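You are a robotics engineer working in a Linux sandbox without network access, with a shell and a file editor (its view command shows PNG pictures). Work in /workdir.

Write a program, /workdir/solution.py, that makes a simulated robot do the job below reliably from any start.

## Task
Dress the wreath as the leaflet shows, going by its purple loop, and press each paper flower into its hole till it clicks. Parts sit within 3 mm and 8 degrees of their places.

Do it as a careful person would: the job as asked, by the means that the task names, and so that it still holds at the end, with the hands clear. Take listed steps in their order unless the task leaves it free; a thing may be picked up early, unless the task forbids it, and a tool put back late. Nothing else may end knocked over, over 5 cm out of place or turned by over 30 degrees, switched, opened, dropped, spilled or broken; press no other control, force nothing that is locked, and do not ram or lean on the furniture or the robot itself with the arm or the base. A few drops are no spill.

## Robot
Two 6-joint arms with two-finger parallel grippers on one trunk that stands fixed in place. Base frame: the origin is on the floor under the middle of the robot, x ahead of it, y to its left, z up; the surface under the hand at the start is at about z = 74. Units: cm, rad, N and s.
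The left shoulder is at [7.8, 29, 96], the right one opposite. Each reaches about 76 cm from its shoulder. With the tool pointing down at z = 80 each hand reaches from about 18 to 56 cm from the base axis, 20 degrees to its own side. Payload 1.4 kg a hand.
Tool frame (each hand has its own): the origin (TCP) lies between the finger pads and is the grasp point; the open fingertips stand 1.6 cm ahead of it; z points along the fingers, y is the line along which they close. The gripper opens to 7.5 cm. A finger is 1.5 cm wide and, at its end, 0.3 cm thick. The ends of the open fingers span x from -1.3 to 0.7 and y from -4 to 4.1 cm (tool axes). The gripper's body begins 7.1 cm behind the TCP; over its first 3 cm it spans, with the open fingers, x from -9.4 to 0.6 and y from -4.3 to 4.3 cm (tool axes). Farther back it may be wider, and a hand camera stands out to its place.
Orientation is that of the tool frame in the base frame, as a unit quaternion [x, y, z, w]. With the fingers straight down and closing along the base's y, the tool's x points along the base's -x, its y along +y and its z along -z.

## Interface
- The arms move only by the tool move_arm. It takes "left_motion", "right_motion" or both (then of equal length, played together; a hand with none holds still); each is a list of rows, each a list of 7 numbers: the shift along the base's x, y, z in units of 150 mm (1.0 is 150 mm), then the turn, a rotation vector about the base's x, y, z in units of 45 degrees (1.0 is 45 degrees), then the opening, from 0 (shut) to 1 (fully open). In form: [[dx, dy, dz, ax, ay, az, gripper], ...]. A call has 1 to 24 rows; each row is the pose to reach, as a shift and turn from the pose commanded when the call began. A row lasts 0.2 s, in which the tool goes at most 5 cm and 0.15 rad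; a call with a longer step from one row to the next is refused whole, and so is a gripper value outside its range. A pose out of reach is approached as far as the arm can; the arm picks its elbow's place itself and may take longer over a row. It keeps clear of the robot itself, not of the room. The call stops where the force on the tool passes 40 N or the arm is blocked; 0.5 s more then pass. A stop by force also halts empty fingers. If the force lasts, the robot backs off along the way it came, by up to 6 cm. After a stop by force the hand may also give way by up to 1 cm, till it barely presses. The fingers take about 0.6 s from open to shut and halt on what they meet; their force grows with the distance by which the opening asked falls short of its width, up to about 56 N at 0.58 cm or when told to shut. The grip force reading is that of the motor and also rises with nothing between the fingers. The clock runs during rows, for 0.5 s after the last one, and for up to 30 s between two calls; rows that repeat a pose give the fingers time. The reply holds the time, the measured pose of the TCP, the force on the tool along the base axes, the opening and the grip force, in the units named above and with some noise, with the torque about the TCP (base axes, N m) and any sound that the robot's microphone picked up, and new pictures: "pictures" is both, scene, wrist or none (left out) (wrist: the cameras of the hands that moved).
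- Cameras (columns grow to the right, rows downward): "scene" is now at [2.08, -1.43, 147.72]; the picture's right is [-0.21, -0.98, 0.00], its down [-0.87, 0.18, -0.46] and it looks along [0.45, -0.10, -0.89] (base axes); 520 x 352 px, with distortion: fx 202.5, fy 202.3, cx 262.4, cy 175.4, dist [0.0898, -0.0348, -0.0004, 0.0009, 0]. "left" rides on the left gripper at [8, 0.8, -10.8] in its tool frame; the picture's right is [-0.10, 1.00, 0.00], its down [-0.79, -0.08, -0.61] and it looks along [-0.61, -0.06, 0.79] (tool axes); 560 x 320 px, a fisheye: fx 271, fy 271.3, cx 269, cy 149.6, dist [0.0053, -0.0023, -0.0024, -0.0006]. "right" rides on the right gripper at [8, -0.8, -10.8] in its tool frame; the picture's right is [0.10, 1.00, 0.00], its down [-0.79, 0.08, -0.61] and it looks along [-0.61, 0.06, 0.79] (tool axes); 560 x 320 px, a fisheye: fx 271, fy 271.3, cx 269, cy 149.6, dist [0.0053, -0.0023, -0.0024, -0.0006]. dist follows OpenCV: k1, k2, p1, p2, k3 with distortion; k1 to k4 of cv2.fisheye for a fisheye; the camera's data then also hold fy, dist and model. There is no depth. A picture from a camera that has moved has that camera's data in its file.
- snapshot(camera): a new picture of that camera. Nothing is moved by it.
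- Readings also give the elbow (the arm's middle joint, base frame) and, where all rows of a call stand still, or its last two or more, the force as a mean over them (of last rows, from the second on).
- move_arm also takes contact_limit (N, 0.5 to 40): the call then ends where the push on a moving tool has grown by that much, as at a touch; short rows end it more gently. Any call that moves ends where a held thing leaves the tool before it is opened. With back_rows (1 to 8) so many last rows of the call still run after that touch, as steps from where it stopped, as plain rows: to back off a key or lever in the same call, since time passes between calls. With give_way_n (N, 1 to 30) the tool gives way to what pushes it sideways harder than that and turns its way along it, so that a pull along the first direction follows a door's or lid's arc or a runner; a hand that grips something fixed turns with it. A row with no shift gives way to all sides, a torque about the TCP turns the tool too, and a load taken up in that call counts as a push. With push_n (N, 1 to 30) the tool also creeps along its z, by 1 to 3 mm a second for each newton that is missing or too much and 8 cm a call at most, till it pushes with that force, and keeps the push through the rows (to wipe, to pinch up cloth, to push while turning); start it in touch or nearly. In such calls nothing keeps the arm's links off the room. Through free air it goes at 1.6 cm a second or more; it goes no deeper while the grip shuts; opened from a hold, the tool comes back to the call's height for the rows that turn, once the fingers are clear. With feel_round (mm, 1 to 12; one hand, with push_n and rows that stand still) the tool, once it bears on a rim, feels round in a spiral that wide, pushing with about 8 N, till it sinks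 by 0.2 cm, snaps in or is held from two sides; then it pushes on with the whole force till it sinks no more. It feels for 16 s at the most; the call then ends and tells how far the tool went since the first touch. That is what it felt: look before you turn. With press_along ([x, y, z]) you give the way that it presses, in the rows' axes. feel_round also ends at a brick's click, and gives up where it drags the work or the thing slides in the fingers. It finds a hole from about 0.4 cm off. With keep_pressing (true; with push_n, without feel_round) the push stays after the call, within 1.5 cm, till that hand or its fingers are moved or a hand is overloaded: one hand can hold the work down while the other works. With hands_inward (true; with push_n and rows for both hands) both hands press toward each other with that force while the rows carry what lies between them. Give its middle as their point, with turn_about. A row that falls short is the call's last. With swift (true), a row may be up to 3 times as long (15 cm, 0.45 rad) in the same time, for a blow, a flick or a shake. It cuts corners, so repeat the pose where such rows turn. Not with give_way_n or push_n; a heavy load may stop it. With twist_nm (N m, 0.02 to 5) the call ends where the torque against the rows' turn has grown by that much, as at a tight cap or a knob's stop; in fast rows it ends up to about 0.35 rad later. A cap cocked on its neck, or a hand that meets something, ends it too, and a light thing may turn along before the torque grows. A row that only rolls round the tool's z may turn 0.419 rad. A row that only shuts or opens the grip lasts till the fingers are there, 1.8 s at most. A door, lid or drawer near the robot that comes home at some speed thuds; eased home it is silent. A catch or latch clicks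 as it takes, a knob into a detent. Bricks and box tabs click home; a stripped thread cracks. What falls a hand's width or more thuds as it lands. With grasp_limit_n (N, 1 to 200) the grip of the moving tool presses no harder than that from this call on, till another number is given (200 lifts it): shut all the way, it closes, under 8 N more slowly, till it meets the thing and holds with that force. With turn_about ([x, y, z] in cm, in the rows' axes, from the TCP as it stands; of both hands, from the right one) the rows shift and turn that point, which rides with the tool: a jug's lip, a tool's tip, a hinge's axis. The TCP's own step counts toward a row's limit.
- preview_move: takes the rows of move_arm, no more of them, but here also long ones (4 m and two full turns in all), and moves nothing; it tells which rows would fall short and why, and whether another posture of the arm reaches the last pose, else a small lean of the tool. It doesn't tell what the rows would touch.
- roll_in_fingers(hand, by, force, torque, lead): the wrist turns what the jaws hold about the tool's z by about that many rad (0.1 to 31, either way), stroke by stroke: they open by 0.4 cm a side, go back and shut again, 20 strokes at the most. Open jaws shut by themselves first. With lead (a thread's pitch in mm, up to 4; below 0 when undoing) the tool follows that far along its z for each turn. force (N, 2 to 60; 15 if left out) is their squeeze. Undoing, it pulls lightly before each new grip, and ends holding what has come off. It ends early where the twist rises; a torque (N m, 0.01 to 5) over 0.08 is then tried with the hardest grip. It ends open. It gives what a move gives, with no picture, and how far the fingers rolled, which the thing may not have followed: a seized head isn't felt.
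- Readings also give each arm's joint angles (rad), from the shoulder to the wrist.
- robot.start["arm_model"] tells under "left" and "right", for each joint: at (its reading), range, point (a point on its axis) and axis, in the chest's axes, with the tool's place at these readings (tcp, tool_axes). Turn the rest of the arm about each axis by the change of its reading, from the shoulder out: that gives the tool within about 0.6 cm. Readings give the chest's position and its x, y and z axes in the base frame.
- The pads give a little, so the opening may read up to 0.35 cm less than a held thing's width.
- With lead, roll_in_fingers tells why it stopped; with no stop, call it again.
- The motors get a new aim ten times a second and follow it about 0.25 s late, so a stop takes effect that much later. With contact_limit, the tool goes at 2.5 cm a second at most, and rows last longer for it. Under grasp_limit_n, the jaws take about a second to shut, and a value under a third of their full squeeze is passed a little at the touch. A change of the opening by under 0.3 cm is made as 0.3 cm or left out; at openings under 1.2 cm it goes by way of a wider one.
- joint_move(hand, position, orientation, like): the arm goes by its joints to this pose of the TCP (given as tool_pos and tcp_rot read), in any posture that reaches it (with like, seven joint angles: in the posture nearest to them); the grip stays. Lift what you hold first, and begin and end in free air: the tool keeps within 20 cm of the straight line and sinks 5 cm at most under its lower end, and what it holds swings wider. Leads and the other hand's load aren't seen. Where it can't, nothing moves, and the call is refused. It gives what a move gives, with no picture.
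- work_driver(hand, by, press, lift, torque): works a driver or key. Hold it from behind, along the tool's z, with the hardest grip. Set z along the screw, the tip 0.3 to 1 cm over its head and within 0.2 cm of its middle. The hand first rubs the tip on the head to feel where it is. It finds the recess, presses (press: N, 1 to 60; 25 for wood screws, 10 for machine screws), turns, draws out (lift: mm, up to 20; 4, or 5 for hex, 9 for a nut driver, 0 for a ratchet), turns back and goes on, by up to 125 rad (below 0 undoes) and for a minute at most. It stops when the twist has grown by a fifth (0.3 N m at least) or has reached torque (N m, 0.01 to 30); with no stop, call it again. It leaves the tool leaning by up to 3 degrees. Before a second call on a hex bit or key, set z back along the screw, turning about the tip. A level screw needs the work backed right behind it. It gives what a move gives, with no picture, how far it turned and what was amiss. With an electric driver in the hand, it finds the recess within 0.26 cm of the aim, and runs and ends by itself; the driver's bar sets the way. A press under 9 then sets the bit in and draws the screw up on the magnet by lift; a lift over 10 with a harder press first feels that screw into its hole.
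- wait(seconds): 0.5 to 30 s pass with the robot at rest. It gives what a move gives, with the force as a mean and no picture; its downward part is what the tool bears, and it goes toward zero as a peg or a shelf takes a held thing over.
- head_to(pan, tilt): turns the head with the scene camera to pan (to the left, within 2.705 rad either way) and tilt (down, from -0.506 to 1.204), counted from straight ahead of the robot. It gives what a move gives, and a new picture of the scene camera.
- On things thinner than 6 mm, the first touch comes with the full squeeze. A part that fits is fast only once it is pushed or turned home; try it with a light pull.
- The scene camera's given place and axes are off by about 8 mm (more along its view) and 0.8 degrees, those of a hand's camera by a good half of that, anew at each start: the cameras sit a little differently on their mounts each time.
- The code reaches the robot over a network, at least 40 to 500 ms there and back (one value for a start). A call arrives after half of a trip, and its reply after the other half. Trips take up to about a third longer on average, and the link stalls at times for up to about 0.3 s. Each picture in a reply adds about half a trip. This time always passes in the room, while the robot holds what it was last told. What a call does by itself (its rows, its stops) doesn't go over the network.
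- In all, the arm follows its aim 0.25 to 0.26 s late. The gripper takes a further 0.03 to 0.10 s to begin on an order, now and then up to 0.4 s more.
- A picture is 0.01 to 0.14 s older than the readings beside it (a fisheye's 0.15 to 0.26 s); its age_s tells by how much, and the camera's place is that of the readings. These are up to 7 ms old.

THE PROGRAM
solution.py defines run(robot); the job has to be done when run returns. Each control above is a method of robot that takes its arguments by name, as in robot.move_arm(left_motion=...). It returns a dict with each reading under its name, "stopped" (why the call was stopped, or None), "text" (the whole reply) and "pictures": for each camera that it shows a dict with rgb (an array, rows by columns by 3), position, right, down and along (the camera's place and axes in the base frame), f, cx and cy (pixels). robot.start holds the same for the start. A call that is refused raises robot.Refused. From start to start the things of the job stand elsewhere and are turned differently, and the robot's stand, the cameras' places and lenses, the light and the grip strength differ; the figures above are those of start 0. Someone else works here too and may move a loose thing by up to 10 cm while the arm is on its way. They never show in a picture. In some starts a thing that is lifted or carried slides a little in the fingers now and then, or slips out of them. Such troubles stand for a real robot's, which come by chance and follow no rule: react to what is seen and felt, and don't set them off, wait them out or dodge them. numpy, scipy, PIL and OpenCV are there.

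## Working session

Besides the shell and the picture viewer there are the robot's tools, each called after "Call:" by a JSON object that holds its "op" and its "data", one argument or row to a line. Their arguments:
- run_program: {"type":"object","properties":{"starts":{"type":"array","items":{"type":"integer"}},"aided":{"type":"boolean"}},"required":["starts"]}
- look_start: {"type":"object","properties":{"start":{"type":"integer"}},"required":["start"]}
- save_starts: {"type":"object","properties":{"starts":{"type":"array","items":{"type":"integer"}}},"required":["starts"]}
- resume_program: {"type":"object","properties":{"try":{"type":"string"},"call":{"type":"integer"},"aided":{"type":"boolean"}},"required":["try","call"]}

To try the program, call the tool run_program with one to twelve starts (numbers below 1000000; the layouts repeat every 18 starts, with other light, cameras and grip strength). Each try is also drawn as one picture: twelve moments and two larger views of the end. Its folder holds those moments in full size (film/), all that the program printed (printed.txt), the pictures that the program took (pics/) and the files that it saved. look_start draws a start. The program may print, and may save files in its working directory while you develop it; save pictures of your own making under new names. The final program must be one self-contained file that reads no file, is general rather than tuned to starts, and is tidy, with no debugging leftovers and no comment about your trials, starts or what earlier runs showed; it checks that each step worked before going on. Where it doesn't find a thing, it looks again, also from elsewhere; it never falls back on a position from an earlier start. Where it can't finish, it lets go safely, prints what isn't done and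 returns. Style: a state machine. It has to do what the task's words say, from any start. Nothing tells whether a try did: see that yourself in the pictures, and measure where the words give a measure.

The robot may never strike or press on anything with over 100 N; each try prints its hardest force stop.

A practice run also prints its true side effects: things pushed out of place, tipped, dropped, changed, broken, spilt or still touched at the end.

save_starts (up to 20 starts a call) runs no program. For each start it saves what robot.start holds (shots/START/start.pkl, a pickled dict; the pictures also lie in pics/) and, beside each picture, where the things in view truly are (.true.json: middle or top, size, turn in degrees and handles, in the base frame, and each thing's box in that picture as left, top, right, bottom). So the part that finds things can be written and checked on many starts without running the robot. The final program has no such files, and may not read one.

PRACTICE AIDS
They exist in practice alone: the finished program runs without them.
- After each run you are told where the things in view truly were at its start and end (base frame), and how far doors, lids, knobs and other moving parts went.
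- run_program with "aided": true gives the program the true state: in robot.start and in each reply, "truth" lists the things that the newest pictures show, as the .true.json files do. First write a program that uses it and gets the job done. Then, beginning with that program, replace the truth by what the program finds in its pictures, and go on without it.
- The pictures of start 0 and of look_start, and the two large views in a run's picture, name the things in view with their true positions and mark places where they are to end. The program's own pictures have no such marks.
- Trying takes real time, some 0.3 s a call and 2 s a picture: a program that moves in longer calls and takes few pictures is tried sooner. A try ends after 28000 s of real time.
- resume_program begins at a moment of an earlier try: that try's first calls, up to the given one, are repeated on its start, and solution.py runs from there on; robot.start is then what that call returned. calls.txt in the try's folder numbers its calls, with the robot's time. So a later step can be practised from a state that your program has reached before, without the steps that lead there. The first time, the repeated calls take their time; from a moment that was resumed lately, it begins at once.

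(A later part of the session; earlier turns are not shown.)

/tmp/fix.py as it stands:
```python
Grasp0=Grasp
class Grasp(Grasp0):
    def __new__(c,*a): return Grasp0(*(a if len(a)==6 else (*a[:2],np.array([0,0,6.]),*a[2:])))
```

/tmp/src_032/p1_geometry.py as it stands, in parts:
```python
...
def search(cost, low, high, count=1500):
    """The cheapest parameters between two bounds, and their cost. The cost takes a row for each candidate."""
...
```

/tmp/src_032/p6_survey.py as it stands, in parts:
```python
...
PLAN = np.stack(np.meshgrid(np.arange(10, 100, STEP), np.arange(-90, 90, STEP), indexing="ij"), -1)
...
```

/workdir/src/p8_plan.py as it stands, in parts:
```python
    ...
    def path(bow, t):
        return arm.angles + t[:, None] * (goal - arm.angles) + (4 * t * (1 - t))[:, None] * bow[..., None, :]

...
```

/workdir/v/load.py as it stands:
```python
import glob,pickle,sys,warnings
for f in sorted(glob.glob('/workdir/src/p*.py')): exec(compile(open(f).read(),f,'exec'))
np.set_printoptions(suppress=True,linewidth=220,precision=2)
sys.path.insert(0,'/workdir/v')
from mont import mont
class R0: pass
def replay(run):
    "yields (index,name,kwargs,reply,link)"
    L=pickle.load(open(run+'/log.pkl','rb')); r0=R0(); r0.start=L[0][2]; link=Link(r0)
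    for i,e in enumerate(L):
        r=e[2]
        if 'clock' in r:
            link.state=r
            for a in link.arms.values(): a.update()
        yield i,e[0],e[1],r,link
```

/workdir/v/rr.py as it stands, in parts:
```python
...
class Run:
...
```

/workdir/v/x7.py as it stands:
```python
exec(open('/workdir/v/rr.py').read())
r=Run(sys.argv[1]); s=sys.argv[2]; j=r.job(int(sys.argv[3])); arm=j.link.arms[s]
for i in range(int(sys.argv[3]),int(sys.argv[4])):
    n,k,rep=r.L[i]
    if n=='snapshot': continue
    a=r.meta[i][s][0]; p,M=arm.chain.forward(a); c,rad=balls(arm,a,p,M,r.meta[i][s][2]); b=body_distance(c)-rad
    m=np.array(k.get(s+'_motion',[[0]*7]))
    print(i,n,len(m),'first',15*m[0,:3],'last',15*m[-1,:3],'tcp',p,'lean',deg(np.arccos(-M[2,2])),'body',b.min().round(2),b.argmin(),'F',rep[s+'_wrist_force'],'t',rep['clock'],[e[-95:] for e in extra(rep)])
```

Call:
{"op": "run_program", "data": {
  "starts": [283,157,445,481,337,355,373,391,499,517,535,553],
  "aided": true
}}

```text
start 283: the program ran to its end; ended at 184 s after 83 calls; force stops 0; side effects: none; picture: runs/034_start283/film.png
truly, at the start (base frame, cm): leafy wreath ring middle [39.7, 7.2, 75.2], turned -90.0 degrees; peony head middle [44.6, 45.0, 76.5], turned 179.0 degrees; rose head middle [43.5, -34.8, 75.2], turned -105.0 degrees; chrysanthemum head middle [20.1, -18.1, 76.2], turned 67.0 degrees; hydrangea head middle [44.8, 34.8, 77.4], turned -99.0 degrees; rose head middle [17.9, -9.5, 75.2], turned -91.0 degrees; rose head middle [53.2, 35.6, 75.2], turned -166.0 degrees; peony head middle [30.4, -33.0, 76.5], turned 76.0 degrees; chrysanthemum head middle [24.8, 18.9, 76.1], turned 121.0 degrees; rose head middle [35.1, 45.7, 75.2], turned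 159.0 degrees; hydrangea head middle [48.1, -25.7, 77.4], turned -90.0 degrees; rose head middle [32.0, -14.7, 76.2], turned 132.0 degrees; chrysanthemum head middle [37.5, 35.9, 77.0], turned -99.0 degrees; peony head middle [55.0, -15.8, 76.5], turned 40.0 degrees; rose head middle [22.0, 44.7, 75.2], turned -75.0 degrees; chrysanthemum head middle [62.6, 42.0, 76.2], turned 126.0 degrees
truly, at the end (base frame, cm): leafy wreath ring middle [39.7, 7.2, 75.2], turned -90.0 degrees; peony head middle [44.6, 45.0, 76.5], turned 179.0 degrees; rose head middle [43.5, -34.8, 75.2], turned -105.0 degrees; chrysanthemum head middle [20.1, -18.1, 76.2], turned 67.0 degrees; hydrangea head middle [44.8, 34.8, 77.4], turned -99.0 degrees; rose head middle [18.7, -8.9, 75.2], turned -61.0 degrees; rose head middle [53.2, 35.6, 75.2], turned -166.0 degrees; peony head middle [30.4, -33.0, 76.5], turned 76.0 degrees; chrysanthemum head middle [24.8, 18.9, 76.1], turned 121.0 degrees; rose head middle [35.1, 45.7, 75.2], turned 159.0 degrees; hydrangea head middle [48.1, -25.7, 77.4], turned -90.0 degrees; rose head middle [32.0, -14.7, 76.2], turned 132.0 degrees; chrysanthemum head middle [37.5, 35.9, 77.0], turned -99.0 degrees; peony head middle [55.0, -15.8, 76.5], turned 40.0 degrees; rose head middle [22.0, 44.7, 75.2], turned -75.0 degrees; chrysanthemum head middle [62.6, 42.0, 76.2], turned 126.0 degrees
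Not done: holes [1, 2, 3, 4, 5, 6, 7, 8, 9, 10, 11, 12, 13, 14, 15], counted clockwise from the loop.

start 157: the program ran to its end; ended at 265 s after 110 calls; force stops 0; side effects: none; picture: runs/034_start157/film.png
truly, at the start (base frame, cm): leafy wreath ring middle [39.7, 7.2, 75.2], turned -90.0 degrees; peony head middle [44.6, 45.0, 76.5], turned 179.0 degrees; rose head middle [43.5, -34.8, 75.2], turned -105.0 degrees; chrysanthemum head middle [20.1, -18.1, 76.2], turned 67.0 degrees; hydrangea head middle [44.8, 34.8, 77.4], turned -99.0 degrees; rose head middle [17.9, -9.5, 75.2], turned -91.0 degrees; rose head middle [53.2, 35.6, 75.2], turned -166.0 degrees; peony head middle [30.4, -33.0, 76.5], turned 76.0 degrees; chrysanthemum head middle [24.8, 18.9, 76.1], turned 121.0 degrees; rose head middle [35.1, 45.7, 75.2], turned 159.0 degrees; hydrangea head middle [48.1, -25.7, 77.4], turned -90.0 degrees; rose head middle [32.0, -14.7, 76.2], turned 132.0 degrees; chrysanthemum head middle [37.5, 35.9, 77.0], turned -99.0 degrees; peony head middle [55.0, -15.8, 76.5], turned 40.0 degrees; rose head middle [22.0, 44.7, 75.2], turned -75.0 degrees; chrysanthemum head middle [62.6, 42.0, 76.2], turned 126.0 degrees
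truly, at the end (base frame, cm): leafy wreath ring middle [39.7, 7.2, 75.2], turned -90.0 degrees; peony head middle [44.6, 45.0, 76.5], turned 179.0 degrees; rose head middle [43.5, -34.8, 75.2], turned -105.0 degrees; chrysanthemum head middle [20.1, -18.1, 76.2], turned 67.0 degrees; hydrangea head middle [44.8, 34.8, 77.4], turned -99.0 degrees; rose head middle [35.9, 5.3, 75.2], turned 167.0 degrees; rose head middle [53.2, 35.6, 75.2], turned -166.0 degrees; peony head middle [30.4, -33.0, 76.5], turned 76.0 degrees; chrysanthemum head middle [24.8, 18.9, 76.1], turned 121.0 degrees; rose head middle [35.1, 45.7, 75.2], turned 159.0 degrees; hydrangea head middle [48.1, -25.7, 77.4], turned -90.0 degrees; rose head middle [32.0, -14.7, 76.2], turned 132.0 degrees; chrysanthemum head middle [37.5, 35.9, 77.0], turned -99.0 degrees; peony head middle [55.0, -15.8, 76.5], turned 40.0 degrees; rose head middle [22.0, 44.7, 75.2], turned -75.0 degrees; chrysanthemum head middle [62.6, 42.0, 76.2], turned 126.0 degrees
Not done: holes [1, 2, 3, 4, 5, 6, 7, 8, 9, 10, 11, 12, 13, 14, 15], counted clockwise from the loop.

start 445: the program ran to its end; ended at 143 s after 72 calls; force stops 0; side effects: none; picture: runs/034_start445/film.png
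truly, at the start (base frame, cm): leafy wreath ring middle [39.7, 7.2, 75.2], turned -90.0 degrees; peony head middle [44.6, 45.0, 76.5], turned 179.0 degrees; rose head middle [43.5, -34.8, 75.2], turned -105.0 degrees; chrysanthemum head middle [20.1, -18.1, 76.2], turned 67.0 degrees; hydrangea head middle [44.8, 34.8, 77.4], turned -99.0 degrees; rose head middle [17.9, -9.5, 75.2], turned -91.0 degrees; rose head middle [53.2, 35.6, 75.2], turned -166.0 degrees; peony head middle [30.4, -33.0, 76.5], turned 76.0 degrees; chrysanthemum head middle [24.8, 18.9, 76.1], turned 121.0 degrees; rose head middle [35.1, 45.7, 75.2], turned 159.0 degrees; hydrangea head middle [48.1, -25.7, 77.4], turned -90.0 degrees; rose head middle [32.0, -14.7, 76.2], turned 132.0 degrees; chrysanthemum head middle [37.5, 35.9, 77.0], turned -99.0 degrees; peony head middle [55.0, -15.8, 76.5], turned 40.0 degrees; rose head middle [22.0, 44.7, 75.2], turned -75.0 degrees; chrysanthemum head middle [62.6, 42.0, 76.2], turned 126.0 degrees
truly, at the end (base frame, cm): leafy wreath ring middle [39.7, 7.2, 75.2], turned -90.0 degrees; peony head middle [44.6, 45.0, 76.5], turned 179.0 degrees; rose head middle [43.5, -34.8, 75.2], turned -105.0 degrees; chrysanthemum head middle [20.1, -18.1, 76.2], turned 67.0 degrees; hydrangea head middle [44.8, 34.8, 77.4], turned -99.0 degrees; rose head middle [17.9, -9.5, 75.2], turned -91.0 degrees; rose head middle [53.2, 35.6, 75.2], turned -166.0 degrees; peony head middle [30.4, -33.0, 76.5], turned 76.0 degrees; chrysanthemum head middle [24.8, 18.9, 76.1], turned 121.0 degrees; rose head middle [35.1, 45.7, 75.2], turned 159.0 degrees; hydrangea head middle [48.1, -25.7, 77.4], turned -90.0 degrees; rose head middle [32.0, -14.7, 76.2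], turned 132.0 degrees; chrysanthemum head middle [37.5, 35.9, 77.0], turned -99.0 degrees; peony head middle [55.0, -15.8, 76.5], turned 40.0 degrees; rose head middle [22.0, 44.7, 75.2], turned -75.0 degrees; chrysanthemum head middle [62.6, 42.0, 76.2], turned 126.0 degrees
Not done: holes [1, 2, 3, 4, 5, 6, 7, 8, 9, 10, 11, 12, 13, 14, 15], counted clockwise from the loop.

start 481: the program ran to its end; ended at 256 s after 106 calls; force stops 0; side effects: none; picture: runs/034_start481/film.png
truly, at the start (base frame, cm): leafy wreath ring middle [39.7, 7.2, 75.2], turned -90.0 degrees; peony head middle [44.6, 45.0, 76.5], turned 179.0 degrees; rose head middle [43.5, -34.8, 75.2], turned -105.0 degrees; chrysanthemum head middle [20.1, -18.1, 76.2], turned 67.0 degrees; hydrangea head middle [44.8, 34.8, 77.4], turned -99.0 degrees; rose head middle [17.9, -9.5, 75.2], turned -91.0 degrees; rose head middle [53.2, 35.6, 75.2], turned -166.0 degrees; peony head middle [30.4, -33.0, 76.5], turned 76.0 degrees; chrysanthemum head middle [24.8, 18.9, 76.1], turned 121.0 degrees; rose head middle [35.1, 45.7, 75.2], turned 159.0 degrees; hydrangea head middle [48.1, -25.7, 77.4], turned -90.0 degrees; rose head middle [32.0, -14.7, 76.2], turned 132.0 degrees; chrysanthemum head middle [37.5, 35.9, 77.0], turned -99.0 degrees; peony head middle [55.0, -15.8, 76.5], turned 40.0 degrees; rose head middle [22.0, 44.7, 75.2], turned -75.0 degrees; chrysanthemum head middle [62.6, 42.0, 76.2], turned 126.0 degrees
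truly, at the end (base frame, cm): leafy wreath ring middle [39.7, 7.2, 75.2], turned -90.0 degrees; peony head middle [44.6, 45.0, 76.5], turned 179.0 degrees; rose head middle [43.5, -34.8, 75.2], turned -105.0 degrees; chrysanthemum head middle [20.1, -18.1, 76.2], turned 67.0 degrees; hydrangea head middle [44.8, 34.8, 77.4], turned -99.0 degrees; rose head middle [38.2, 4.4, 75.2], turned -142.0 degrees; rose head middle [53.2, 35.6, 75.2], turned -166.0 degrees; peony head middle [30.4, -33.0, 76.5], turned 76.0 degrees; chrysanthemum head middle [24.8, 18.9, 76.1], turned 121.0 degrees; rose head middle [35.1, 45.7, 75.2], turned 159.0 degrees; hydrangea head middle [48.1, -25.7, 77.4], turned -90.0 degrees; rose head middle [32.0, -14.7, 76.2], turned 132.0 degrees; chrysanthemum head middle [37.5, 35.9, 77.0], turned -99.0 degrees; peony head middle [55.0, -15.8, 76.5], turned 40.0 degrees; rose head middle [22.0, 44.7, 75.2], turned -75.0 degrees; chrysanthemum head middle [62.6, 42.0, 76.2], turned 126.0 degrees
Not done: holes [1, 2, 3, 4, 5, 6, 7, 8, 9, 10, 11, 12, 13, 14, 15], counted clockwise from the loop.

start 337: the program ran to its end; ended at 151 s after 73 calls; force stops 0; side effects: none; picture: runs/034_start337/film.png
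truly, at the start (base frame, cm): leafy wreath ring middle [39.7, 7.2, 75.2], turned -90.0 degrees; peony head middle [44.6, 45.0, 76.5], turned 179.0 degrees; rose head middle [43.5, -34.8, 75.2], turned -105.0 degrees; chrysanthemum head middle [20.1, -18.1, 76.2], turned 67.0 degrees; hydrangea head middle [44.8, 34.8, 77.4], turned -99.0 degrees; rose head middle [17.9, -9.5, 75.2], turned -91.0 degrees; rose head middle [53.2, 35.6, 75.2], turned -166.0 degrees; peony head middle [30.4, -33.0, 76.5], turned 76.0 degrees; chrysanthemum head middle [24.8, 18.9, 76.1], turned 121.0 degrees; rose head middle [35.1, 45.7, 75.2], turned 159.0 degrees; hydrangea head middle [48.1, -25.7, 77.4], turned -90.0 degrees; rose head middle [32.0, -14.7, 76.2], turned 132.0 degrees; chrysanthemum head middle [37.5, 35.9, 77.0], turned -99.0 degrees; peony head middle [55.0, -15.8, 76.5], turned 40.0 degrees; rose head middle [22.0, 44.7, 75.2], turned -75.0 degrees; chrysanthemum head middle [62.6, 42.0, 76.2], turned 126.0 degrees
truly, at the end (base frame, cm): leafy wreath ring middle [39.7, 7.2, 75.2], turned -90.0 degrees; peony head middle [44.6, 45.0, 76.5], turned 179.0 degrees; rose head middle [43.5, -34.8, 75.2], turned -105.0 degrees; chrysanthemum head middle [20.1, -18.1, 76.2], turned 67.0 degrees; hydrangea head middle [44.8, 34.8, 77.4], turned -99.0 degrees; rose head middle [17.9, -9.5, 75.2], turned -91.0 degrees; rose head middle [53.2, 35.6, 75.2], turned -166.0 degrees; peony head middle [30.4, -33.0, 76.5], turned 76.0 degrees; chrysanthemum head middle [24.8, 18.9, 76.1], turned 121.0 degrees; rose head middle [35.1, 45.7, 75.2], turned 159.0 degrees; hydrangea head middle [48.1, -25.7, 77.4], turned -90.0 degrees; rose head middle [32.0, -14.7, 76.2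], turned 132.0 degrees; chrysanthemum head middle [37.5, 35.9, 77.0], turned -99.0 degrees; peony head middle [55.0, -15.8, 76.5], turned 40.0 degrees; rose head middle [22.0, 44.7, 75.2], turned -75.0 degrees; chrysanthemum head middle [62.6, 42.0, 76.2], turned 126.0 degrees
Not done: holes [1, 2, 3, 4, 5, 6, 7, 8, 9, 10, 11, 12, 13, 14, 15], counted clockwise from the loop.

start 355: the program ran to its end; ended at 257 s after 108 calls; force stops 0; side effects: none; picture: runs/034_start355/film.png
truly, at the start (base frame, cm): leafy wreath ring middle [39.7, 7.2, 75.2], turned -90.0 degrees; peony head middle [44.6, 45.0, 76.5], turned 179.0 degrees; rose head middle [43.5, -34.8, 75.2], turned -105.0 degrees; chrysanthemum head middle [20.1, -18.1, 76.2], turned 67.0 degrees; hydrangea head middle [44.8, 34.8, 77.4], turned -99.0 degrees; rose head middle [17.9, -9.5, 75.2], turned -91.0 degrees; rose head middle [53.2, 35.6, 75.2], turned -166.0 degrees; peony head middle [30.4, -33.0, 76.5], turned 76.0 degrees; chrysanthemum head middle [24.8, 18.9, 76.1], turned 121.0 degrees; rose head middle [35.1, 45.7, 75.2], turned 159.0 degrees; hydrangea head middle [48.1, -25.7, 77.4], turned -90.0 degrees; rose head middle [32.0, -14.7, 76.2], turned 132.0 degrees; chrysanthemum head middle [37.5, 35.9, 77.0], turned -99.0 degrees; peony head middle [55.0, -15.8, 76.5], turned 40.0 degrees; rose head middle [22.0, 44.7, 75.2], turned -75.0 degrees; chrysanthemum head middle [62.6, 42.0, 76.2], turned 126.0 degrees
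truly, at the end (base frame, cm): leafy wreath ring middle [39.7, 7.2, 75.2], turned -90.0 degrees; peony head middle [44.6, 45.0, 76.5], turned 179.0 degrees; rose head middle [43.5, -34.8, 75.2], turned -105.0 degrees; chrysanthemum head middle [20.1, -18.1, 76.2], turned 67.0 degrees; hydrangea head middle [44.8, 34.8, 77.4], turned -99.0 degrees; rose head middle [29.9, 32.2, 77.4], turned 58.0 degrees; rose head middle [53.2, 35.6, 75.2], turned -166.0 degrees; peony head middle [30.4, -33.0, 76.5], turned 76.0 degrees; chrysanthemum head middle [24.8, 18.9, 76.1], turned 121.0 degrees; rose head middle [35.1, 45.7, 75.2], turned 159.0 degrees; hydrangea head middle [48.1, -25.7, 77.4], turned -90.0 degrees; rose head middle [32.0, -14.7, 76.2], turned 132.0 degrees; chrysanthemum head middle [37.5, 35.9, 77.0], turned -99.0 degrees; peony head middle [55.0, -15.8, 76.5], turned 40.0 degrees; rose head middle [22.0, 44.7, 75.2], turned -75.0 degrees; chrysanthemum head middle [62.6, 42.0, 76.2], turned 126.0 degrees
Not done: holes [1, 2, 3, 4, 5, 6, 7, 8, 9, 10, 11, 12, 13, 14, 15], counted clockwise from the loop.

start 373: the program ran to its end; ended at 141 s after 71 calls; force stops 0; side effects: none; picture: runs/034_start373/film.png
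truly, at the start (base frame, cm): leafy wreath ring middle [39.7, 7.2, 75.2], turned -90.0 degrees; peony head middle [44.6, 45.0, 76.5], turned 179.0 degrees; rose head middle [43.5, -34.8, 75.2], turned -105.0 degrees; chrysanthemum head middle [20.1, -18.1, 76.2], turned 67.0 degrees; hydrangea head middle [44.8, 34.8, 77.4], turned -99.0 degrees; rose head middle [17.9, -9.5, 75.2], turned -91.0 degrees; rose head middle [53.2, 35.6, 75.2], turned -166.0 degrees; peony head middle [30.4, -33.0, 76.5], turned 76.0 degrees; chrysanthemum head middle [24.8, 18.9, 76.1], turned 121.0 degrees; rose head middle [35.1, 45.7, 75.2], turned 159.0 degrees; hydrangea head middle [48.1, -25.7, 77.4], turned -90.0 degrees; rose head middle [32.0, -14.7, 76.2], turned 132.0 degrees; chrysanthemum head middle [37.5, 35.9, 77.0], turned -99.0 degrees; peony head middle [55.0, -15.8, 76.5], turned 40.0 degrees; rose head middle [22.0, 44.7, 75.2], turned -75.0 degrees; chrysanthemum head middle [62.6, 42.0, 76.2], turned 126.0 degrees
truly, at the end (base frame, cm): leafy wreath ring middle [39.7, 7.2, 75.2], turned -90.0 degrees; peony head middle [44.6, 45.0, 76.5], turned 179.0 degrees; rose head middle [43.5, -34.8, 75.2], turned -105.0 degrees; chrysanthemum head middle [20.1, -18.1, 76.2], turned 67.0 degrees; hydrangea head middle [44.8, 34.8, 77.4], turned -99.0 degrees; rose head middle [17.9, -9.5, 75.2], turned -91.0 degrees; rose head middle [53.2, 35.6, 75.2], turned -166.0 degrees; peony head middle [30.4, -33.0, 76.5], turned 76.0 degrees; chrysanthemum head middle [24.8, 18.9, 76.1], turned 121.0 degrees; rose head middle [35.1, 45.7, 75.2], turned 159.0 degrees; hydrangea head middle [48.1, -25.7, 77.4], turned -90.0 degrees; rose head middle [32.0, -14.7, 76.2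], turned 132.0 degrees; chrysanthemum head middle [37.5, 35.9, 77.0], turned -99.0 degrees; peony head middle [55.0, -15.8, 76.5], turned 40.0 degrees; rose head middle [22.0, 44.7, 75.2], turned -75.0 degrees; chrysanthemum head middle [62.6, 42.0, 76.2], turned 126.0 degrees
Not done: holes [1, 2, 3, 4, 5, 6, 7, 8, 9, 10, 11, 12, 13, 14, 15], counted clockwise from the loop.

start 391: the program ran to its end; ended at 272 s after 106 calls; force stops 0; side effects: none; picture: runs/034_start391/film.png
truly, at the start (base frame, cm): leafy wreath ring middle [39.7, 7.2, 75.2], turned -90.0 degrees; peony head middle [44.6, 45.0, 76.5], turned 179.0 degrees; rose head middle [43.5, -34.8, 75.2], turned -105.0 degrees; chrysanthemum head middle [20.1, -18.1, 76.2], turned 67.0 degrees; hydrangea head middle [44.8, 34.8, 77.4], turned -99.0 degrees; rose head middle [17.9, -9.5, 75.2], turned -91.0 degrees; rose head middle [53.2, 35.6, 75.2], turned -166.0 degrees; peony head middle [30.4, -33.0, 76.5], turned 76.0 degrees; chrysanthemum head middle [24.8, 18.9, 76.1], turned 121.0 degrees; rose head middle [35.1, 45.7, 75.2], turned 159.0 degrees; hydrangea head middle [48.1, -25.7, 77.4], turned -90.0 degrees; rose head middle [32.0, -14.7, 76.2], turned 132.0 degrees; chrysanthemum head middle [37.5, 35.9, 77.0], turned -99.0 degrees; peony head middle [55.0, -15.8, 76.5], turned 40.0 degrees; rose head middle [22.0, 44.7, 75.2], turned -75.0 degrees; chrysanthemum head middle [62.6, 42.0, 76.2], turned 126.0 degrees
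truly, at the end (base frame, cm): leafy wreath ring middle [39.7, 7.2, 75.2], turned -90.0 degrees; peony head middle [44.6, 45.0, 76.5], turned 179.0 degrees; rose head middle [43.5, -34.8, 75.2], turned -105.0 degrees; chrysanthemum head middle [20.1, -18.1, 76.2], turned 67.0 degrees; hydrangea head middle [44.8, 34.8, 77.4], turned -99.0 degrees; rose head middle [31.5, 30.2, 77.4], turned -98.0 degrees; rose head middle [53.2, 35.6, 75.2], turned -166.0 degrees; peony head middle [30.4, -33.0, 76.5], turned 76.0 degrees; chrysanthemum head middle [24.8, 18.9, 76.1], turned 121.0 degrees; rose head middle [35.1, 45.7, 75.2], turned 159.0 degrees; hydrangea head middle [48.1, -25.7, 77.4], turned -90.0 degrees; rose head middle [32.0, -14.7, 76.2], turned 132.0 degrees; chrysanthemum head middle [37.5, 35.9, 77.0], turned -99.0 degrees; peony head middle [55.0, -15.8, 76.5], turned 40.0 degrees; rose head middle [22.0, 44.7, 75.2], turned -75.0 degrees; chrysanthemum head middle [62.6, 42.0, 76.2], turned 126.0 degrees
Not done: holes [1, 2, 3, 4, 5, 6, 7, 8, 9, 10, 11, 12, 13, 14, 15], counted clockwise from the loop.

start 499: the program ran to its end; ended at 279 s after 108 calls; force stops 0; side effects: none; picture: runs/034_start499/film.png
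truly, at the start (base frame, cm): leafy wreath ring middle [39.7, 7.2, 75.2], turned -90.0 degrees; peony head middle [44.6, 45.0, 76.5], turned 179.0 degrees; rose head middle [43.5, -34.8, 75.2], turned -105.0 degrees; chrysanthemum head middle [20.1, -18.1, 76.2], turned 67.0 degrees; hydrangea head middle [44.8, 34.8, 77.4], turned -99.0 degrees; rose head middle [17.9, -9.5, 75.2], turned -91.0 degrees; rose head middle [53.2, 35.6, 75.2], turned -166.0 degrees; peony head middle [30.4, -33.0, 76.5], turned 76.0 degrees; chrysanthemum head middle [24.8, 18.9, 76.1], turned 121.0 degrees; rose head middle [35.1, 45.7, 75.2], turned 159.0 degrees; hydrangea head middle [48.1, -25.7, 77.4], turned -90.0 degrees; rose head middle [32.0, -14.7, 76.2], turned 132.0 degrees; chrysanthemum head middle [37.5, 35.9, 77.0], turned -99.0 degrees; peony head middle [55.0, -15.8, 76.5], turned 40.0 degrees; rose head middle [22.0, 44.7, 75.2], turned -75.0 degrees; chrysanthemum head middle [62.6, 42.0, 76.2], turned 126.0 degrees
truly, at the end (base frame, cm): leafy wreath ring middle [39.7, 7.2, 75.2], turned -90.0 degrees; peony head middle [44.6, 45.0, 76.5], turned 179.0 degrees; rose head middle [43.5, -34.8, 75.2], turned -105.0 degrees; chrysanthemum head middle [20.1, -18.1, 76.2], turned 67.0 degrees; hydrangea head middle [44.8, 34.8, 77.4], turned -99.0 degrees; rose head middle [31.1, 31.8, 77.4], turned 78.0 degrees; rose head middle [53.2, 35.6, 75.2], turned -166.0 degrees; peony head middle [30.4, -33.0, 76.5], turned 76.0 degrees; chrysanthemum head middle [24.8, 18.9, 76.1], turned 121.0 degrees; rose head middle [35.1, 45.7, 75.2], turned 159.0 degrees; hydrangea head middle [48.1, -25.7, 77.4], turned -90.0 degrees; rose head middle [32.0, -14.7, 76.2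], turned 132.0 degrees; chrysanthemum head middle [37.5, 35.9, 77.0], turned -99.0 degrees; peony head middle [55.0, -15.8, 76.5], turned 40.0 degrees; rose head middle [22.0, 44.7, 75.2], turned -75.0 degrees; chrysanthemum head middle [62.6, 42.0, 76.2], turned 126.0 degrees
Not done: holes [1, 2, 3, 4, 5, 6, 7, 8, 9, 10, 11, 12, 13, 14, 15], counted clockwise from the loop.

start 517: the program ran to its end; ended at 290 s after 116 calls; force stops 0; side effects: none; picture: runs/034_start517/film.png
truly, at the start (base frame, cm): leafy wreath ring middle [39.7, 7.2, 75.2], turned -90.0 degrees; peony head middle [44.6, 45.0, 76.5], turned 179.0 degrees; rose head middle [43.5, -34.8, 75.2], turned -105.0 degrees; chrysanthemum head middle [20.1, -18.1, 76.2], turned 67.0 degrees; hydrangea head middle [44.8, 34.8, 77.4], turned -99.0 degrees; rose head middle [17.9, -9.5, 75.2], turned -91.0 degrees; rose head middle [53.2, 35.6, 75.2], turned -166.0 degrees; peony head middle [30.4, -33.0, 76.5], turned 76.0 degrees; chrysanthemum head middle [24.8, 18.9, 76.1], turned 121.0 degrees; rose head middle [35.1, 45.7, 75.2], turned 159.0 degrees; hydrangea head middle [48.1, -25.7, 77.4], turned -90.0 degrees; rose head middle [32.0, -14.7, 76.2], turned 132.0 degrees; chrysanthemum head middle [37.5, 35.9, 77.0], turned -99.0 degrees; peony head middle [55.0, -15.8, 76.5], turned 40.0 degrees; rose head middle [22.0, 44.7, 75.2], turned -75.0 degrees; chrysanthemum head middle [62.6, 42.0, 76.2], turned 126.0 degrees
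truly, at the end (base frame, cm): leafy wreath ring middle [39.7, 7.2, 75.2], turned -90.0 degrees; peony head middle [44.6, 45.0, 76.5], turned 179.0 degrees; rose head middle [43.5, -34.8, 75.2], turned -105.0 degrees; chrysanthemum head middle [20.1, -18.1, 76.2], turned 67.0 degrees; hydrangea head middle [44.8, 34.8, 77.4], turned -99.0 degrees; rose head middle [31.2, -22.1, 77.4], turned -101.0 degrees; rose head middle [53.2, 35.6, 75.2], turned -166.0 degrees; peony head middle [30.4, -33.0, 76.5], turned 76.0 degrees; chrysanthemum head middle [24.8, 18.9, 76.1], turned 121.0 degrees; rose head middle [35.1, 45.7, 75.2], turned 159.0 degrees; hydrangea head middle [48.1, -25.7, 77.4], turned -90.0 degrees; rose head middle [32.0, -14.7, 76.2], turned 132.0 degrees; chrysanthemum head middle [37.5, 35.9, 77.0], turned -99.0 degrees; peony head middle [55.0, -15.8, 76.5], turned 40.0 degrees; rose head middle [22.0, 44.7, 75.2], turned -75.0 degrees; chrysanthemum head middle [62.6, 42.0, 76.2], turned 126.0 degrees
Not done: holes [1, 2, 3, 4, 5, 6, 7, 8, 9, 10, 11, 12, 13, 14, 15], counted clockwise from the loop.

start 535: the program ran to its end; ended at 189 s after 89 calls; force stops 0; side effects: wreath red0 on the floor; picture: runs/034_start535/film.png
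truly, at the start (base frame, cm): leafy wreath ring middle [39.7, 7.2, 75.2], turned -90.0 degrees; peony head middle [44.6, 45.0, 76.5], turned 179.0 degrees; rose head middle [43.5, -34.8, 75.2], turned -105.0 degrees; chrysanthemum head middle [20.1, -18.1, 76.2], turned 67.0 degrees; hydrangea head middle [44.8, 34.8, 77.4], turned -99.0 degrees; rose head middle [17.9, -9.5, 75.2], turned -91.0 degrees; rose head middle [53.2, 35.6, 75.2], turned -166.0 degrees; peony head middle [30.4, -33.0, 76.5], turned 76.0 degrees; chrysanthemum head middle [24.8, 18.9, 76.1], turned 121.0 degrees; rose head middle [35.1, 45.7, 75.2], turned 159.0 degrees; hydrangea head middle [48.1, -25.7, 77.4], turned -90.0 degrees; rose head middle [32.0, -14.7, 76.2], turned 132.0 degrees; chrysanthemum head middle [37.5, 35.9, 77.0], turned -99.0 degrees; peony head middle [55.0, -15.8, 76.5], turned 40.0 degrees; rose head middle [22.0, 44.7, 75.2], turned -75.0 degrees; chrysanthemum head middle [62.6, 42.0, 76.2], turned 126.0 degrees
truly, at the end (base frame, cm): leafy wreath ring middle [39.7, 7.2, 75.2], turned -90.0 degrees; peony head middle [44.6, 45.0, 76.5], turned 179.0 degrees; rose head middle [43.5, -34.8, 75.2], turned -105.0 degrees; chrysanthemum head middle [20.1, -18.1, 76.2], turned 67.0 degrees; hydrangea head middle [44.8, 34.8, 77.4], turned -99.0 degrees; rose head middle [53.2, 35.6, 75.2], turned -166.0 degrees; peony head middle [30.4, -33.0, 76.5], turned 76.0 degrees; chrysanthemum head middle [24.8, 18.9, 76.1], turned 121.0 degrees; rose head middle [35.1, 45.7, 75.2], turned 159.0 degrees; hydrangea head middle [48.1, -25.7, 77.4], turned -90.0 degrees; rose head middle [32.0, -14.7, 76.2], turned 132.0 degrees; chrysanthemum head middle [37.5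, 35.9, 77.0], turned -99.0 degrees; peony head middle [55.0, -15.8, 76.5], turned 40.0 degrees; rose head middle [22.0, 44.7, 75.2], turned -75.0 degrees; chrysanthemum head middle [62.6, 42.0, 76.2], turned 126.0 degrees; flower block middle [33.2, 32.8, 75.1], turned -99.0 degrees
Not done: holes [1, 2, 3, 4, 5, 6, 7, 8, 9, 10, 11, 12, 13, 14, 15], counted clockwise from the loop.

start 553: the program ran to its end; ended at 286 s after 106 calls; force stops 0; side effects: none; picture: runs/034_start553/film.png
truly, at the start (base frame, cm): leafy wreath ring middle [39.7, 7.2, 75.2], turned -90.0 degrees; peony head middle [44.6, 45.0, 76.5], turned 179.0 degrees; rose head middle [43.5, -34.8, 75.2], turned -105.0 degrees; chrysanthemum head middle [20.1, -18.1, 76.2], turned 67.0 degrees; hydrangea head middle [44.8, 34.8, 77.4], turned -99.0 degrees; rose head middle [17.9, -9.5, 75.2], turned -91.0 degrees; rose head middle [53.2, 35.6, 75.2], turned -166.0 degrees; peony head middle [30.4, -33.0, 76.5], turned 76.0 degrees; chrysanthemum head middle [24.8, 18.9, 76.1], turned 121.0 degrees; rose head middle [35.1, 45.7, 75.2], turned 159.0 degrees; hydrangea head middle [48.1, -25.7, 77.4], turned -90.0 degrees; rose head middle [32.0, -14.7, 76.2], turned 132.0 degrees; chrysanthemum head middle [37.5, 35.9, 77.0], turned -99.0 degrees; peony head middle [55.0, -15.8, 76.5], turned 40.0 degrees; rose head middle [22.0, 44.7, 75.2], turned -75.0 degrees; chrysanthemum head middle [62.6, 42.0, 76.2], turned 126.0 degrees
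truly, at the end (base frame, cm): leafy wreath ring middle [39.7, 7.2, 75.2], turned -90.0 degrees; peony head middle [44.6, 45.0, 76.5], turned 179.0 degrees; rose head middle [43.5, -34.8, 75.2], turned -105.0 degrees; chrysanthemum head middle [20.1, -18.1, 76.2], turned 67.0 degrees; hydrangea head middle [44.8, 34.8, 77.4], turned -99.0 degrees; rose head middle [40.0, 5.6, 75.2], turned -71.0 degrees; rose head middle [53.2, 35.6, 75.2], turned -166.0 degrees; peony head middle [30.4, -33.0, 76.5], turned 76.0 degrees; chrysanthemum head middle [24.8, 18.9, 76.1], turned 121.0 degrees; rose head middle [35.1, 45.7, 75.2], turned 159.0 degrees; hydrangea head middle [48.1, -25.7, 77.4], turned -90.0 degrees; rose head middle [32.0, -14.7, 76.2], turned 132.0 degrees; chrysanthemum head middle [37.5, 35.9, 77.0], turned -99.0 degrees; peony head middle [55.0, -15.8, 76.5], turned 40.0 degrees; rose head middle [22.0, 44.7, 75.2], turned -75.0 degrees; chrysanthemum head middle [62.6, 42.0, 76.2], turned 126.0 degrees
Not done: holes [1, 2, 3, 4, 5, 6, 7, 8, 9, 10, 11, 12, 13, 14, 15], counted clockwise from the loop.
```

```bash
cd /workdir; cat > v/x16.py <<'E'
exec(open('/workdir/v/rr.py').read())
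import os
for d in sorted(glob.glob(f'/workdir/runs/{sys.argv[1]}_start*')):
    r=Run(os.path.basename(d)); print('==',d[-9:])
    for line in open(d+'/notes.txt'):
        if re.search('TAKE|DRAG|!!|APPROACH|PLAN|locate False',line): print('  ',line.strip()[:110])
        if 'DRAG' in line:
            n=int(line.split(':')[0]); out=[]; s='left' if 'left' in line else 'right'
            for i in range(n-1,n+4):
                nm,k,rep=r.L[i]
                if nm=='move_arm': out.append((i,rep[s+'_opening'],rep[s+'_gripper_force'],rep[s+'_tool_pos']))
            print('      ',out)
E
python3 v/x16.py 034 | cut -c1-230
```

```text
== _start157
   68: PLAN clock 138.7 left red [17.5 -9.  76.1] t63 az83 tries 0.25 hole 14 cpu 26
   68: TAKE clock 138.7 left red [17.5 -9.  76.1] t63 az83 tries 0.25 hole 14 cpu 32
   74: DRAG clock 159.8 left red [17.4 -8.8 76. ] t63 az85 tries 0.25 hole 14 cpu 38
       [(73, 7.1, 0.1, [16.95, -9.15, 76.43]), (75, 3.55, 2.2, [16.32, -9.13, 76.61]), (76, 3.5, 5.2, [21.55, -6.74, 76.88]), (77, 4.6, 0.1, [21.62, -6.75, 76.9])]
   88: PLAN clock 197.5 left red [22.3 -5.7 76. ] t63 az107 tries 1.5 hole 14 cpu 45
   88: TAKE clock 197.5 left red [22.3 -5.7 76. ] t63 az107 tries 1.5 hole 14 cpu 51
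== _start283
   69: PLAN clock 141.6 left red [17.6 -8.9 76. ] t63 az84 tries 0.25 hole 14 cpu 25
   69: TAKE clock 141.6 left red [17.6 -8.9 76. ] t63 az84 tries 0.25 hole 14 cpu 32
   75: DRAG clock 164.6 left red [17.6 -8.9 76. ] t63 az84 tries 0.25 hole 14 cpu 38
       [(74, 7.22, 0.1, [17.1, -9.36, 76.56]), (76, 4.37, 5.7, [16.93, -9.35, 76.45]), (77, 3.55, 8.0, [17.84, -8.98, 76.79])]
   77:    !! move_arm stopped in row 5 (left hand): the held thing left the tool; the commanded pose is now the m
== _start337
   70: PLAN clock 136.0 left red [17.5 -8.9 75.9] t63 az76 tries 0.25 hole 14 cpu 24
== _start355
   69: PLAN clock 140.4 left red [17.5 -8.9 75.9] t63 az80 tries 0.25 hole 14 cpu 23
   69: TAKE clock 140.4 left red [17.5 -8.9 75.9] t63 az80 tries 0.25 hole 14 cpu 30
   75: DRAG clock 161.3 left red [17.5 -8.9 75.9] t63 az80 tries 0.25 hole 14 cpu 34
       [(74, 7.51, 0.1, [17.06, -9.34, 76.78]), (76, 4.32, 5.6, [16.81, -9.27, 76.67]), (77, 3.47, 6.8, [21.83, -6.89, 76.98]), (78, 4.56, 0.1, [21.9, -6.92, 76.95])]
   89: PLAN clock 199.1 left red [21.2 -6.1 75.8] t63 az104 tries 1.5 hole 14 cpu 42
   89: TAKE clock 199.1 left red [21.2 -6.1 75.8] t63 az104 tries 1.5 hole 14 cpu 49
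== _start373
   68: PLAN clock 126.5 left red [17.5 -9.  76. ] t63 az80 tries 0.25 hole 14 cpu 25
== _start391
   68: PLAN clock 151.7 left red [17.6 -9.  76.1] t63 az85 tries 0.25 hole 14 cpu 27
   68: TAKE clock 151.7 left red [17.6 -9.  76.1] t63 az85 tries 0.25 hole 14 cpu 34
   74: DRAG clock 175.7 left red [17.6 -9.  76.1] t63 az85 tries 0.25 hole 14 cpu 39
       [(73, 7.5, 0.0, [17.02, -9.42, 76.46]), (75, 4.49, 4.8, [16.91, -9.3, 76.15]), (76, 4.49, 5.1, [22.09, -7.21, 76.3]), (77, 5.59, 0.0, [22.06, -7.18, 76.28])]
   88: PLAN clock 215.4 left red [21.1 -6.2 76. ] t63 az118 tries 1.5 hole 14 cpu 45
   88: TAKE clock 215.4 left red [21.1 -6.2 76. ] t63 az118 tries 1.5 hole 14 cpu 52
== _start445
   69: PLAN clock 128.8 left red [17.6 -9.  75.8] t63 az78 tries 0.25 hole 14 cpu 26
== _start481
   68: PLAN clock 141.7 left red [17.5 -9.  76. ] t63 az83 tries 0.25 hole 14 cpu 28
   68: TAKE clock 141.7 left red [17.5 -9.  76. ] t63 az83 tries 0.25 hole 14 cpu 34
   74: DRAG clock 162.6 left red [17.5 -9.  76. ] t63 az84 tries 0.25 hole 14 cpu 39
       [(73, 6.8, 0.0, [17.23, -9.43, 76.91]), (75, 3.53, 6.4, [17.04, -9.53, 76.74]), (76, 3.53, 5.9, [22.53, -8.84, 77.19]), (77, 4.62, 0.0, [22.58, -8.88, 77.21])]
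   88: PLAN clock 199.6 left red [22.1 -8.3 75.9] t63 az104 tries 1.5 hole 14 cpu 46
   88: TAKE clock 199.6 left red [22.1 -8.3 75.9] t63 az104 tries 1.5 hole 14 cpu 52
== _start499
   69: PLAN clock 152.6 left red [17.6 -9.  76. ] t63 az85 tries 0.25 hole 14 cpu 25
   69: TAKE clock 152.6 left red [17.6 -9.  76. ] t63 az85 tries 0.25 hole 14 cpu 32
   75: DRAG clock 176.0 left red [17.5 -8.9 75.9] t63 az86 tries 0.25 hole 14 cpu 37
       [(74, 7.1, 0.0, [16.97, -9.32, 76.41]), (76, 3.52, 3.5, [16.4, -9.27, 76.48]), (77, 3.52, 3.7, [21.49, -6.33, 76.59]), (78, 4.62, 0.1, [21.56, -6.39, 76.69])]
   89: PLAN clock 216.9 left red [22.  -5.3 75.9] t63 az119 tries 1.5 hole 14 cpu 45
   89: TAKE clock 216.9 left red [22.  -5.3 75.9] t63 az119 tries 1.5 hole 14 cpu 52
== _start517
   67: PLAN clock 138.0 left red [17.4 -8.9 76.1] t63 az81 tries 0.25 hole 14 cpu 25
   67: TAKE clock 138.0 left red [17.4 -8.9 76.1] t63 az81 tries 0.25 hole 14 cpu 31
   73: DRAG clock 162.4 left red [17.4 -8.8 75.9] t63 az88 tries 0.25 hole 14 cpu 39
       [(72, 7.49, 0.2, [16.99, -9.22, 76.61]), (74, 3.48, 7.2, [16.7, -9.32, 76.61]), (75, 3.48, 7.5, [21.88, -7.15, 76.8]), (76, 4.56, 0.1, [21.88, -7.13, 76.8])]
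   87: PLAN clock 199.4 left red [22.9 -6.  76. ] t63 az92 tries 1.5 hole 14 cpu 45
   95: PLAN clock 227.6 right red [23.1 -4.8 75.8] t63 az95 tries 1.75 hole 14 cpu 56
   95: TAKE clock 227.6 right red [23.1 -4.8 75.8] t63 az95 tries 1.75 hole 14 cpu 62
   105: APPROACH clock 258.1 right red [23.1 -4.7 75.8] t63 az93 tries 1.75 hole 14 cpu 69
== _start535
   69: PLAN clock 130.6 left red [17.7 -9.  76. ] t63 az85 tries 0.25 hole 14 cpu 26
   69: TAKE clock 130.6 left red [17.7 -9.  76. ] t63 az85 tries 0.25 hole 14 cpu 31
   75: DRAG clock 151.5 left red [17.5 -8.9 75.9] t63 az86 tries 0.25 hole 14 cpu 38
       [(74, 7.21, 0.0, [17.01, -9.43, 76.69]), (76, 3.2, 0.0, [16.84, -9.33, 76.39]), (77, 3.2, 0.0, [21.88, -6.72, 76.5]), (78, 4.28, 0.0, [21.87, -6.72, 76.56])]
   76:    !! move_arm  ['heard: thud']
   86:    locate False 1 red [22.3 -6.4 75.9] ? tries 1.5 centre [22.3 -6.4 75.9] truth chrys [20.1, -18.1, 76.2]
== _start553
   68: PLAN clock 160.1 left red [17.5 -8.9 76. ] t63 az84 tries 0.25 hole 14 cpu 29
   68: TAKE clock 160.1 left red [17.5 -8.9 76. ] t63 az84 tries 0.25 hole 14 cpu 36
   74: DRAG clock 184.2 left red [17.5 -8.8 75.9] t63 az85 tries 0.25 hole 14 cpu 42
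       [(73, 7.5, 0.1, [16.97, -9.22, 76.58]), (75, 3.44, 18.5, [16.46, -9.23, 76.7]), (76, 3.5, 5.7, [21.63, -6.65, 76.97]), (77, 4.59, 0.2, [21.7, -6.62, 76.94])]
   88: PLAN clock 224.7 left red [22.2 -5.5 75.9] t63 az108 tries 1.5 hole 14 cpu 49
   88: TAKE clock 224.7 left red [22.2 -5.5 75.9] t63 az108 tries 1.5 hole 14 cpu 56
```

```bash
cd /workdir; python3 v/x7.py 034_start535 left 72 79 | cut -c1-220; python3 v/x7.py 034_start553 left 72 79 | cut -c1-220; grep -n "def note_blooms" -A42 src/p7_world.py; tail -12 runs/034_start337/notes.txt | cut -c1-200; ls runs/034_start535/film
```

```text
73 move_arm 3 first [-0.31 -0.2  -0.36] last [-1.75 -0.35 -0.47] tcp [19.3  -9.57 82.4 ] lean 21 body 1.84 0 F [-5.4, 9.4, 1.2] t 148.4 []
74 move_arm 12 first [ 0.06  0.18 -0.86] last [-2.43  0.48 -6.55] tcp [17.05 -9.45 76.66] lean 21 body 0.98 25 F [1.3, 0.6, 3.0] t 151.5 []
76 move_arm 1 first [0. 0. 0.] last [0. 0. 0.] tcp [16.78 -9.31 76.34] lean 21 body 0.79 11 F [1.0, 1.5, 1.5] t 156.6 ['heard: thud']
77 move_arm 20 first [ 0.89 -0.67  1.83] last [6.03 1.98 2.07] tcp [21.83 -6.74 76.45] lean 20 body 1.68 49 F [4.7, -6.1, -4.2] t 162.6 []
78 move_arm 3 first [0. 0. 0.] last [0. 0. 0.] tcp [21.9  -6.71 76.54] lean 20 body 1.79 49 F [5.8, -5.3, -3.3] t 163.8 []
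72 move_arm 3 first [-0.09 -0.6   1.18] last [-1.6  -0.15  0.96] tcp [19.27 -9.11 82.53] lean 24 body 1.68 18 F [6.0, -7.9, -1.3] t 180.6 []
73 move_arm 13 first [-0.44  0.95 -2.16] last [-2.87  0.99 -8.01] tcp [16.98 -9.25 76.6 ] lean 24 body 1.08 7 F [1.4, -0.1, 2.1] t 184.2 []
75 move_arm 1 first [0. 0. 0.] last [0. 0. 0.] tcp [16.5  -9.24 76.71] lean 26 body 0.74 29 F [1.2, 0.0, 3.3] t 190.0 []
76 move_arm 15 first [ 0.91 -0.56  1.99] last [6.15 2.18 2.3 ] tcp [21.64 -6.65 76.95] lean 15 body 1.52 49 F [5.1, -7.6, -3.3] t 194.8 []
77 move_arm 3 first [0. 0. 0.] last [0. 0. 0.] tcp [21.7  -6.6  76.97] lean 15 body 1.51 49 F [5.1, -7.4, -2.6] t 196.5 []
78 move_arm 8 first [-0.33 -0.74  0.72] last [-0.65 -0.47  7.75] tcp [21.66 -6.82 84.16] lean 15 body 3.75 0 F [0.8, -0.1, -3.1] t 199.1 []
143:    def note_blooms(self, view):
144-        """Bring the loose flowers up to date. Those that the scene camera misses give way to new ones."""
145-        seated = [self.in_hole(k) for k in self.seated]
146-        ranks = {flower: 9 if view.arm else 0.2 for flower in self.flowers}
147-        unseen = list(self.flowers)
148-        for strength, colour, place in find_blooms(view, self.allowed):
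149-            def offset(flower):
150-                return norm(view.on_level(view.project(flower.waist), place[2]) - place) + 9 * (flower.colour != colour)
151-
152-            if (any(offset(flower) < 2 for flower in seated) or sum(norm((decoy - place)[:2]) < 2 for decoy in self.decoys) > 1
153-                    or (view.arm and norm(place - view.position) > 40)):
154-                continue
155-            flower = min(unseen, key=offset, default=None)
156-            if flower and offset(flower) < 3:
157-                unseen.remove(flower)
158-                if offset(flower) > 1.5:
159-                    flower.axis = None
160-            else:
161-                flower = Flower(colour, place)
162-            if flower.axis is None:
163-                flower.waist = place
164-            ranks[flower] = max(ranks.get(flower, 0), strength)
165-        ranked = sorted(ranks, key=ranks.get, reverse=True)
166-        self.flowers = [flower for colour in KINDS
167-                        for flower in [f for f in ranked if f.colour == colour][:len(self.free_holes(colour))]]
168-
169-    def note_boards(self, view):
170-        dots = board_marks(view)[1]
171-        self.boards = [sharpen_board(dots, board) for board in self.boards]
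172-
173-    def note_hole(self, k, seen):
174-        """Turn the ring a part of the way to where a hand's camera shows one of its holes."""
175-        self.ring = self.ring + [0, 0, 0.3 * wrap(bearing(seen[:2] - self.ring[:2]) - bearing(self.holes[k, :2] - self.ring[:2]))]
176-
177-    def stray_leaves(self, view):
178-        """The share of the wreath's green that shows where the wreath is not taken to be."""
179-        green, radius = (from_above(view, view.tints["green"], RING_TOP) > 0.7) * self.allowed, norm(PLAN - self.ring[:2])
180-        green = opened(green * (radius < 26), 1)
181-        return green[np.abs(radius - 11.7) > 5].sum() / (green.sum() + 100)
182-
183-
184-def ring_level(view):
185-    """The height at which the ring's top appears in a close view, by the spacing of the nearest eyelets."""
62: SURVEY clock 104.4 left  hole None cpu 18
63:    seated 0 missing 0 ring [38.71  7.02 -0.01] boards [ 36.8  -21.38  -0.01  34.18  32.81  -0.17]
63: INSPECT clock 104.4 left red [17.5 -8.5 76.8] ? tries 0 hole 14 cpu 19
70:    fit t 56 [17.55 -8.79 75.95] slip [-0.03  0.    0.01] like 1.01
70:    locate True 2 red [17.5 -8.9 75.9] t63 az76 tries 0.25 centre [17.2 -9.9 75.3] truth rose  [17.9, -9.5, 75.2] t63
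70: PLAN clock 136.0 left red [17.5 -8.9 75.9] t63 az76 tries 0.25 hole 14 cpu 24
70:    grasp left cost 18.3 head/lean/side [-2, -21, 0] [ 5.63  0.25  0.6  -0.04] slant 1 skew 60 gap 0.12 42
70:    grasp right cost 21.16 head/lean/side [3, -25, -5] [ 7.13 -0.29  0.55  0.25] slant 3 skew 54 gap 0.1 42
70: SURVEY clock 136.0 left  hole 14 cpu 31
73:    seated 0 missing 0 ring [38.68  7.03 -0.01] boards [ 34.18  32.8   -0.17  36.79 -21.38  -0.01]
73:    ghost red [ 61.2 -56.8  76.8] ? tries 50
73: END seated 0 clock 150.3
00_0s.png
01_12s.png
02_19s.png
03_40s.png
04_58s.png
05_71s.png
06_98s.png
07_100s.png
08_130s.png
09_163s.png
10_172s.png
11_189s.png
```

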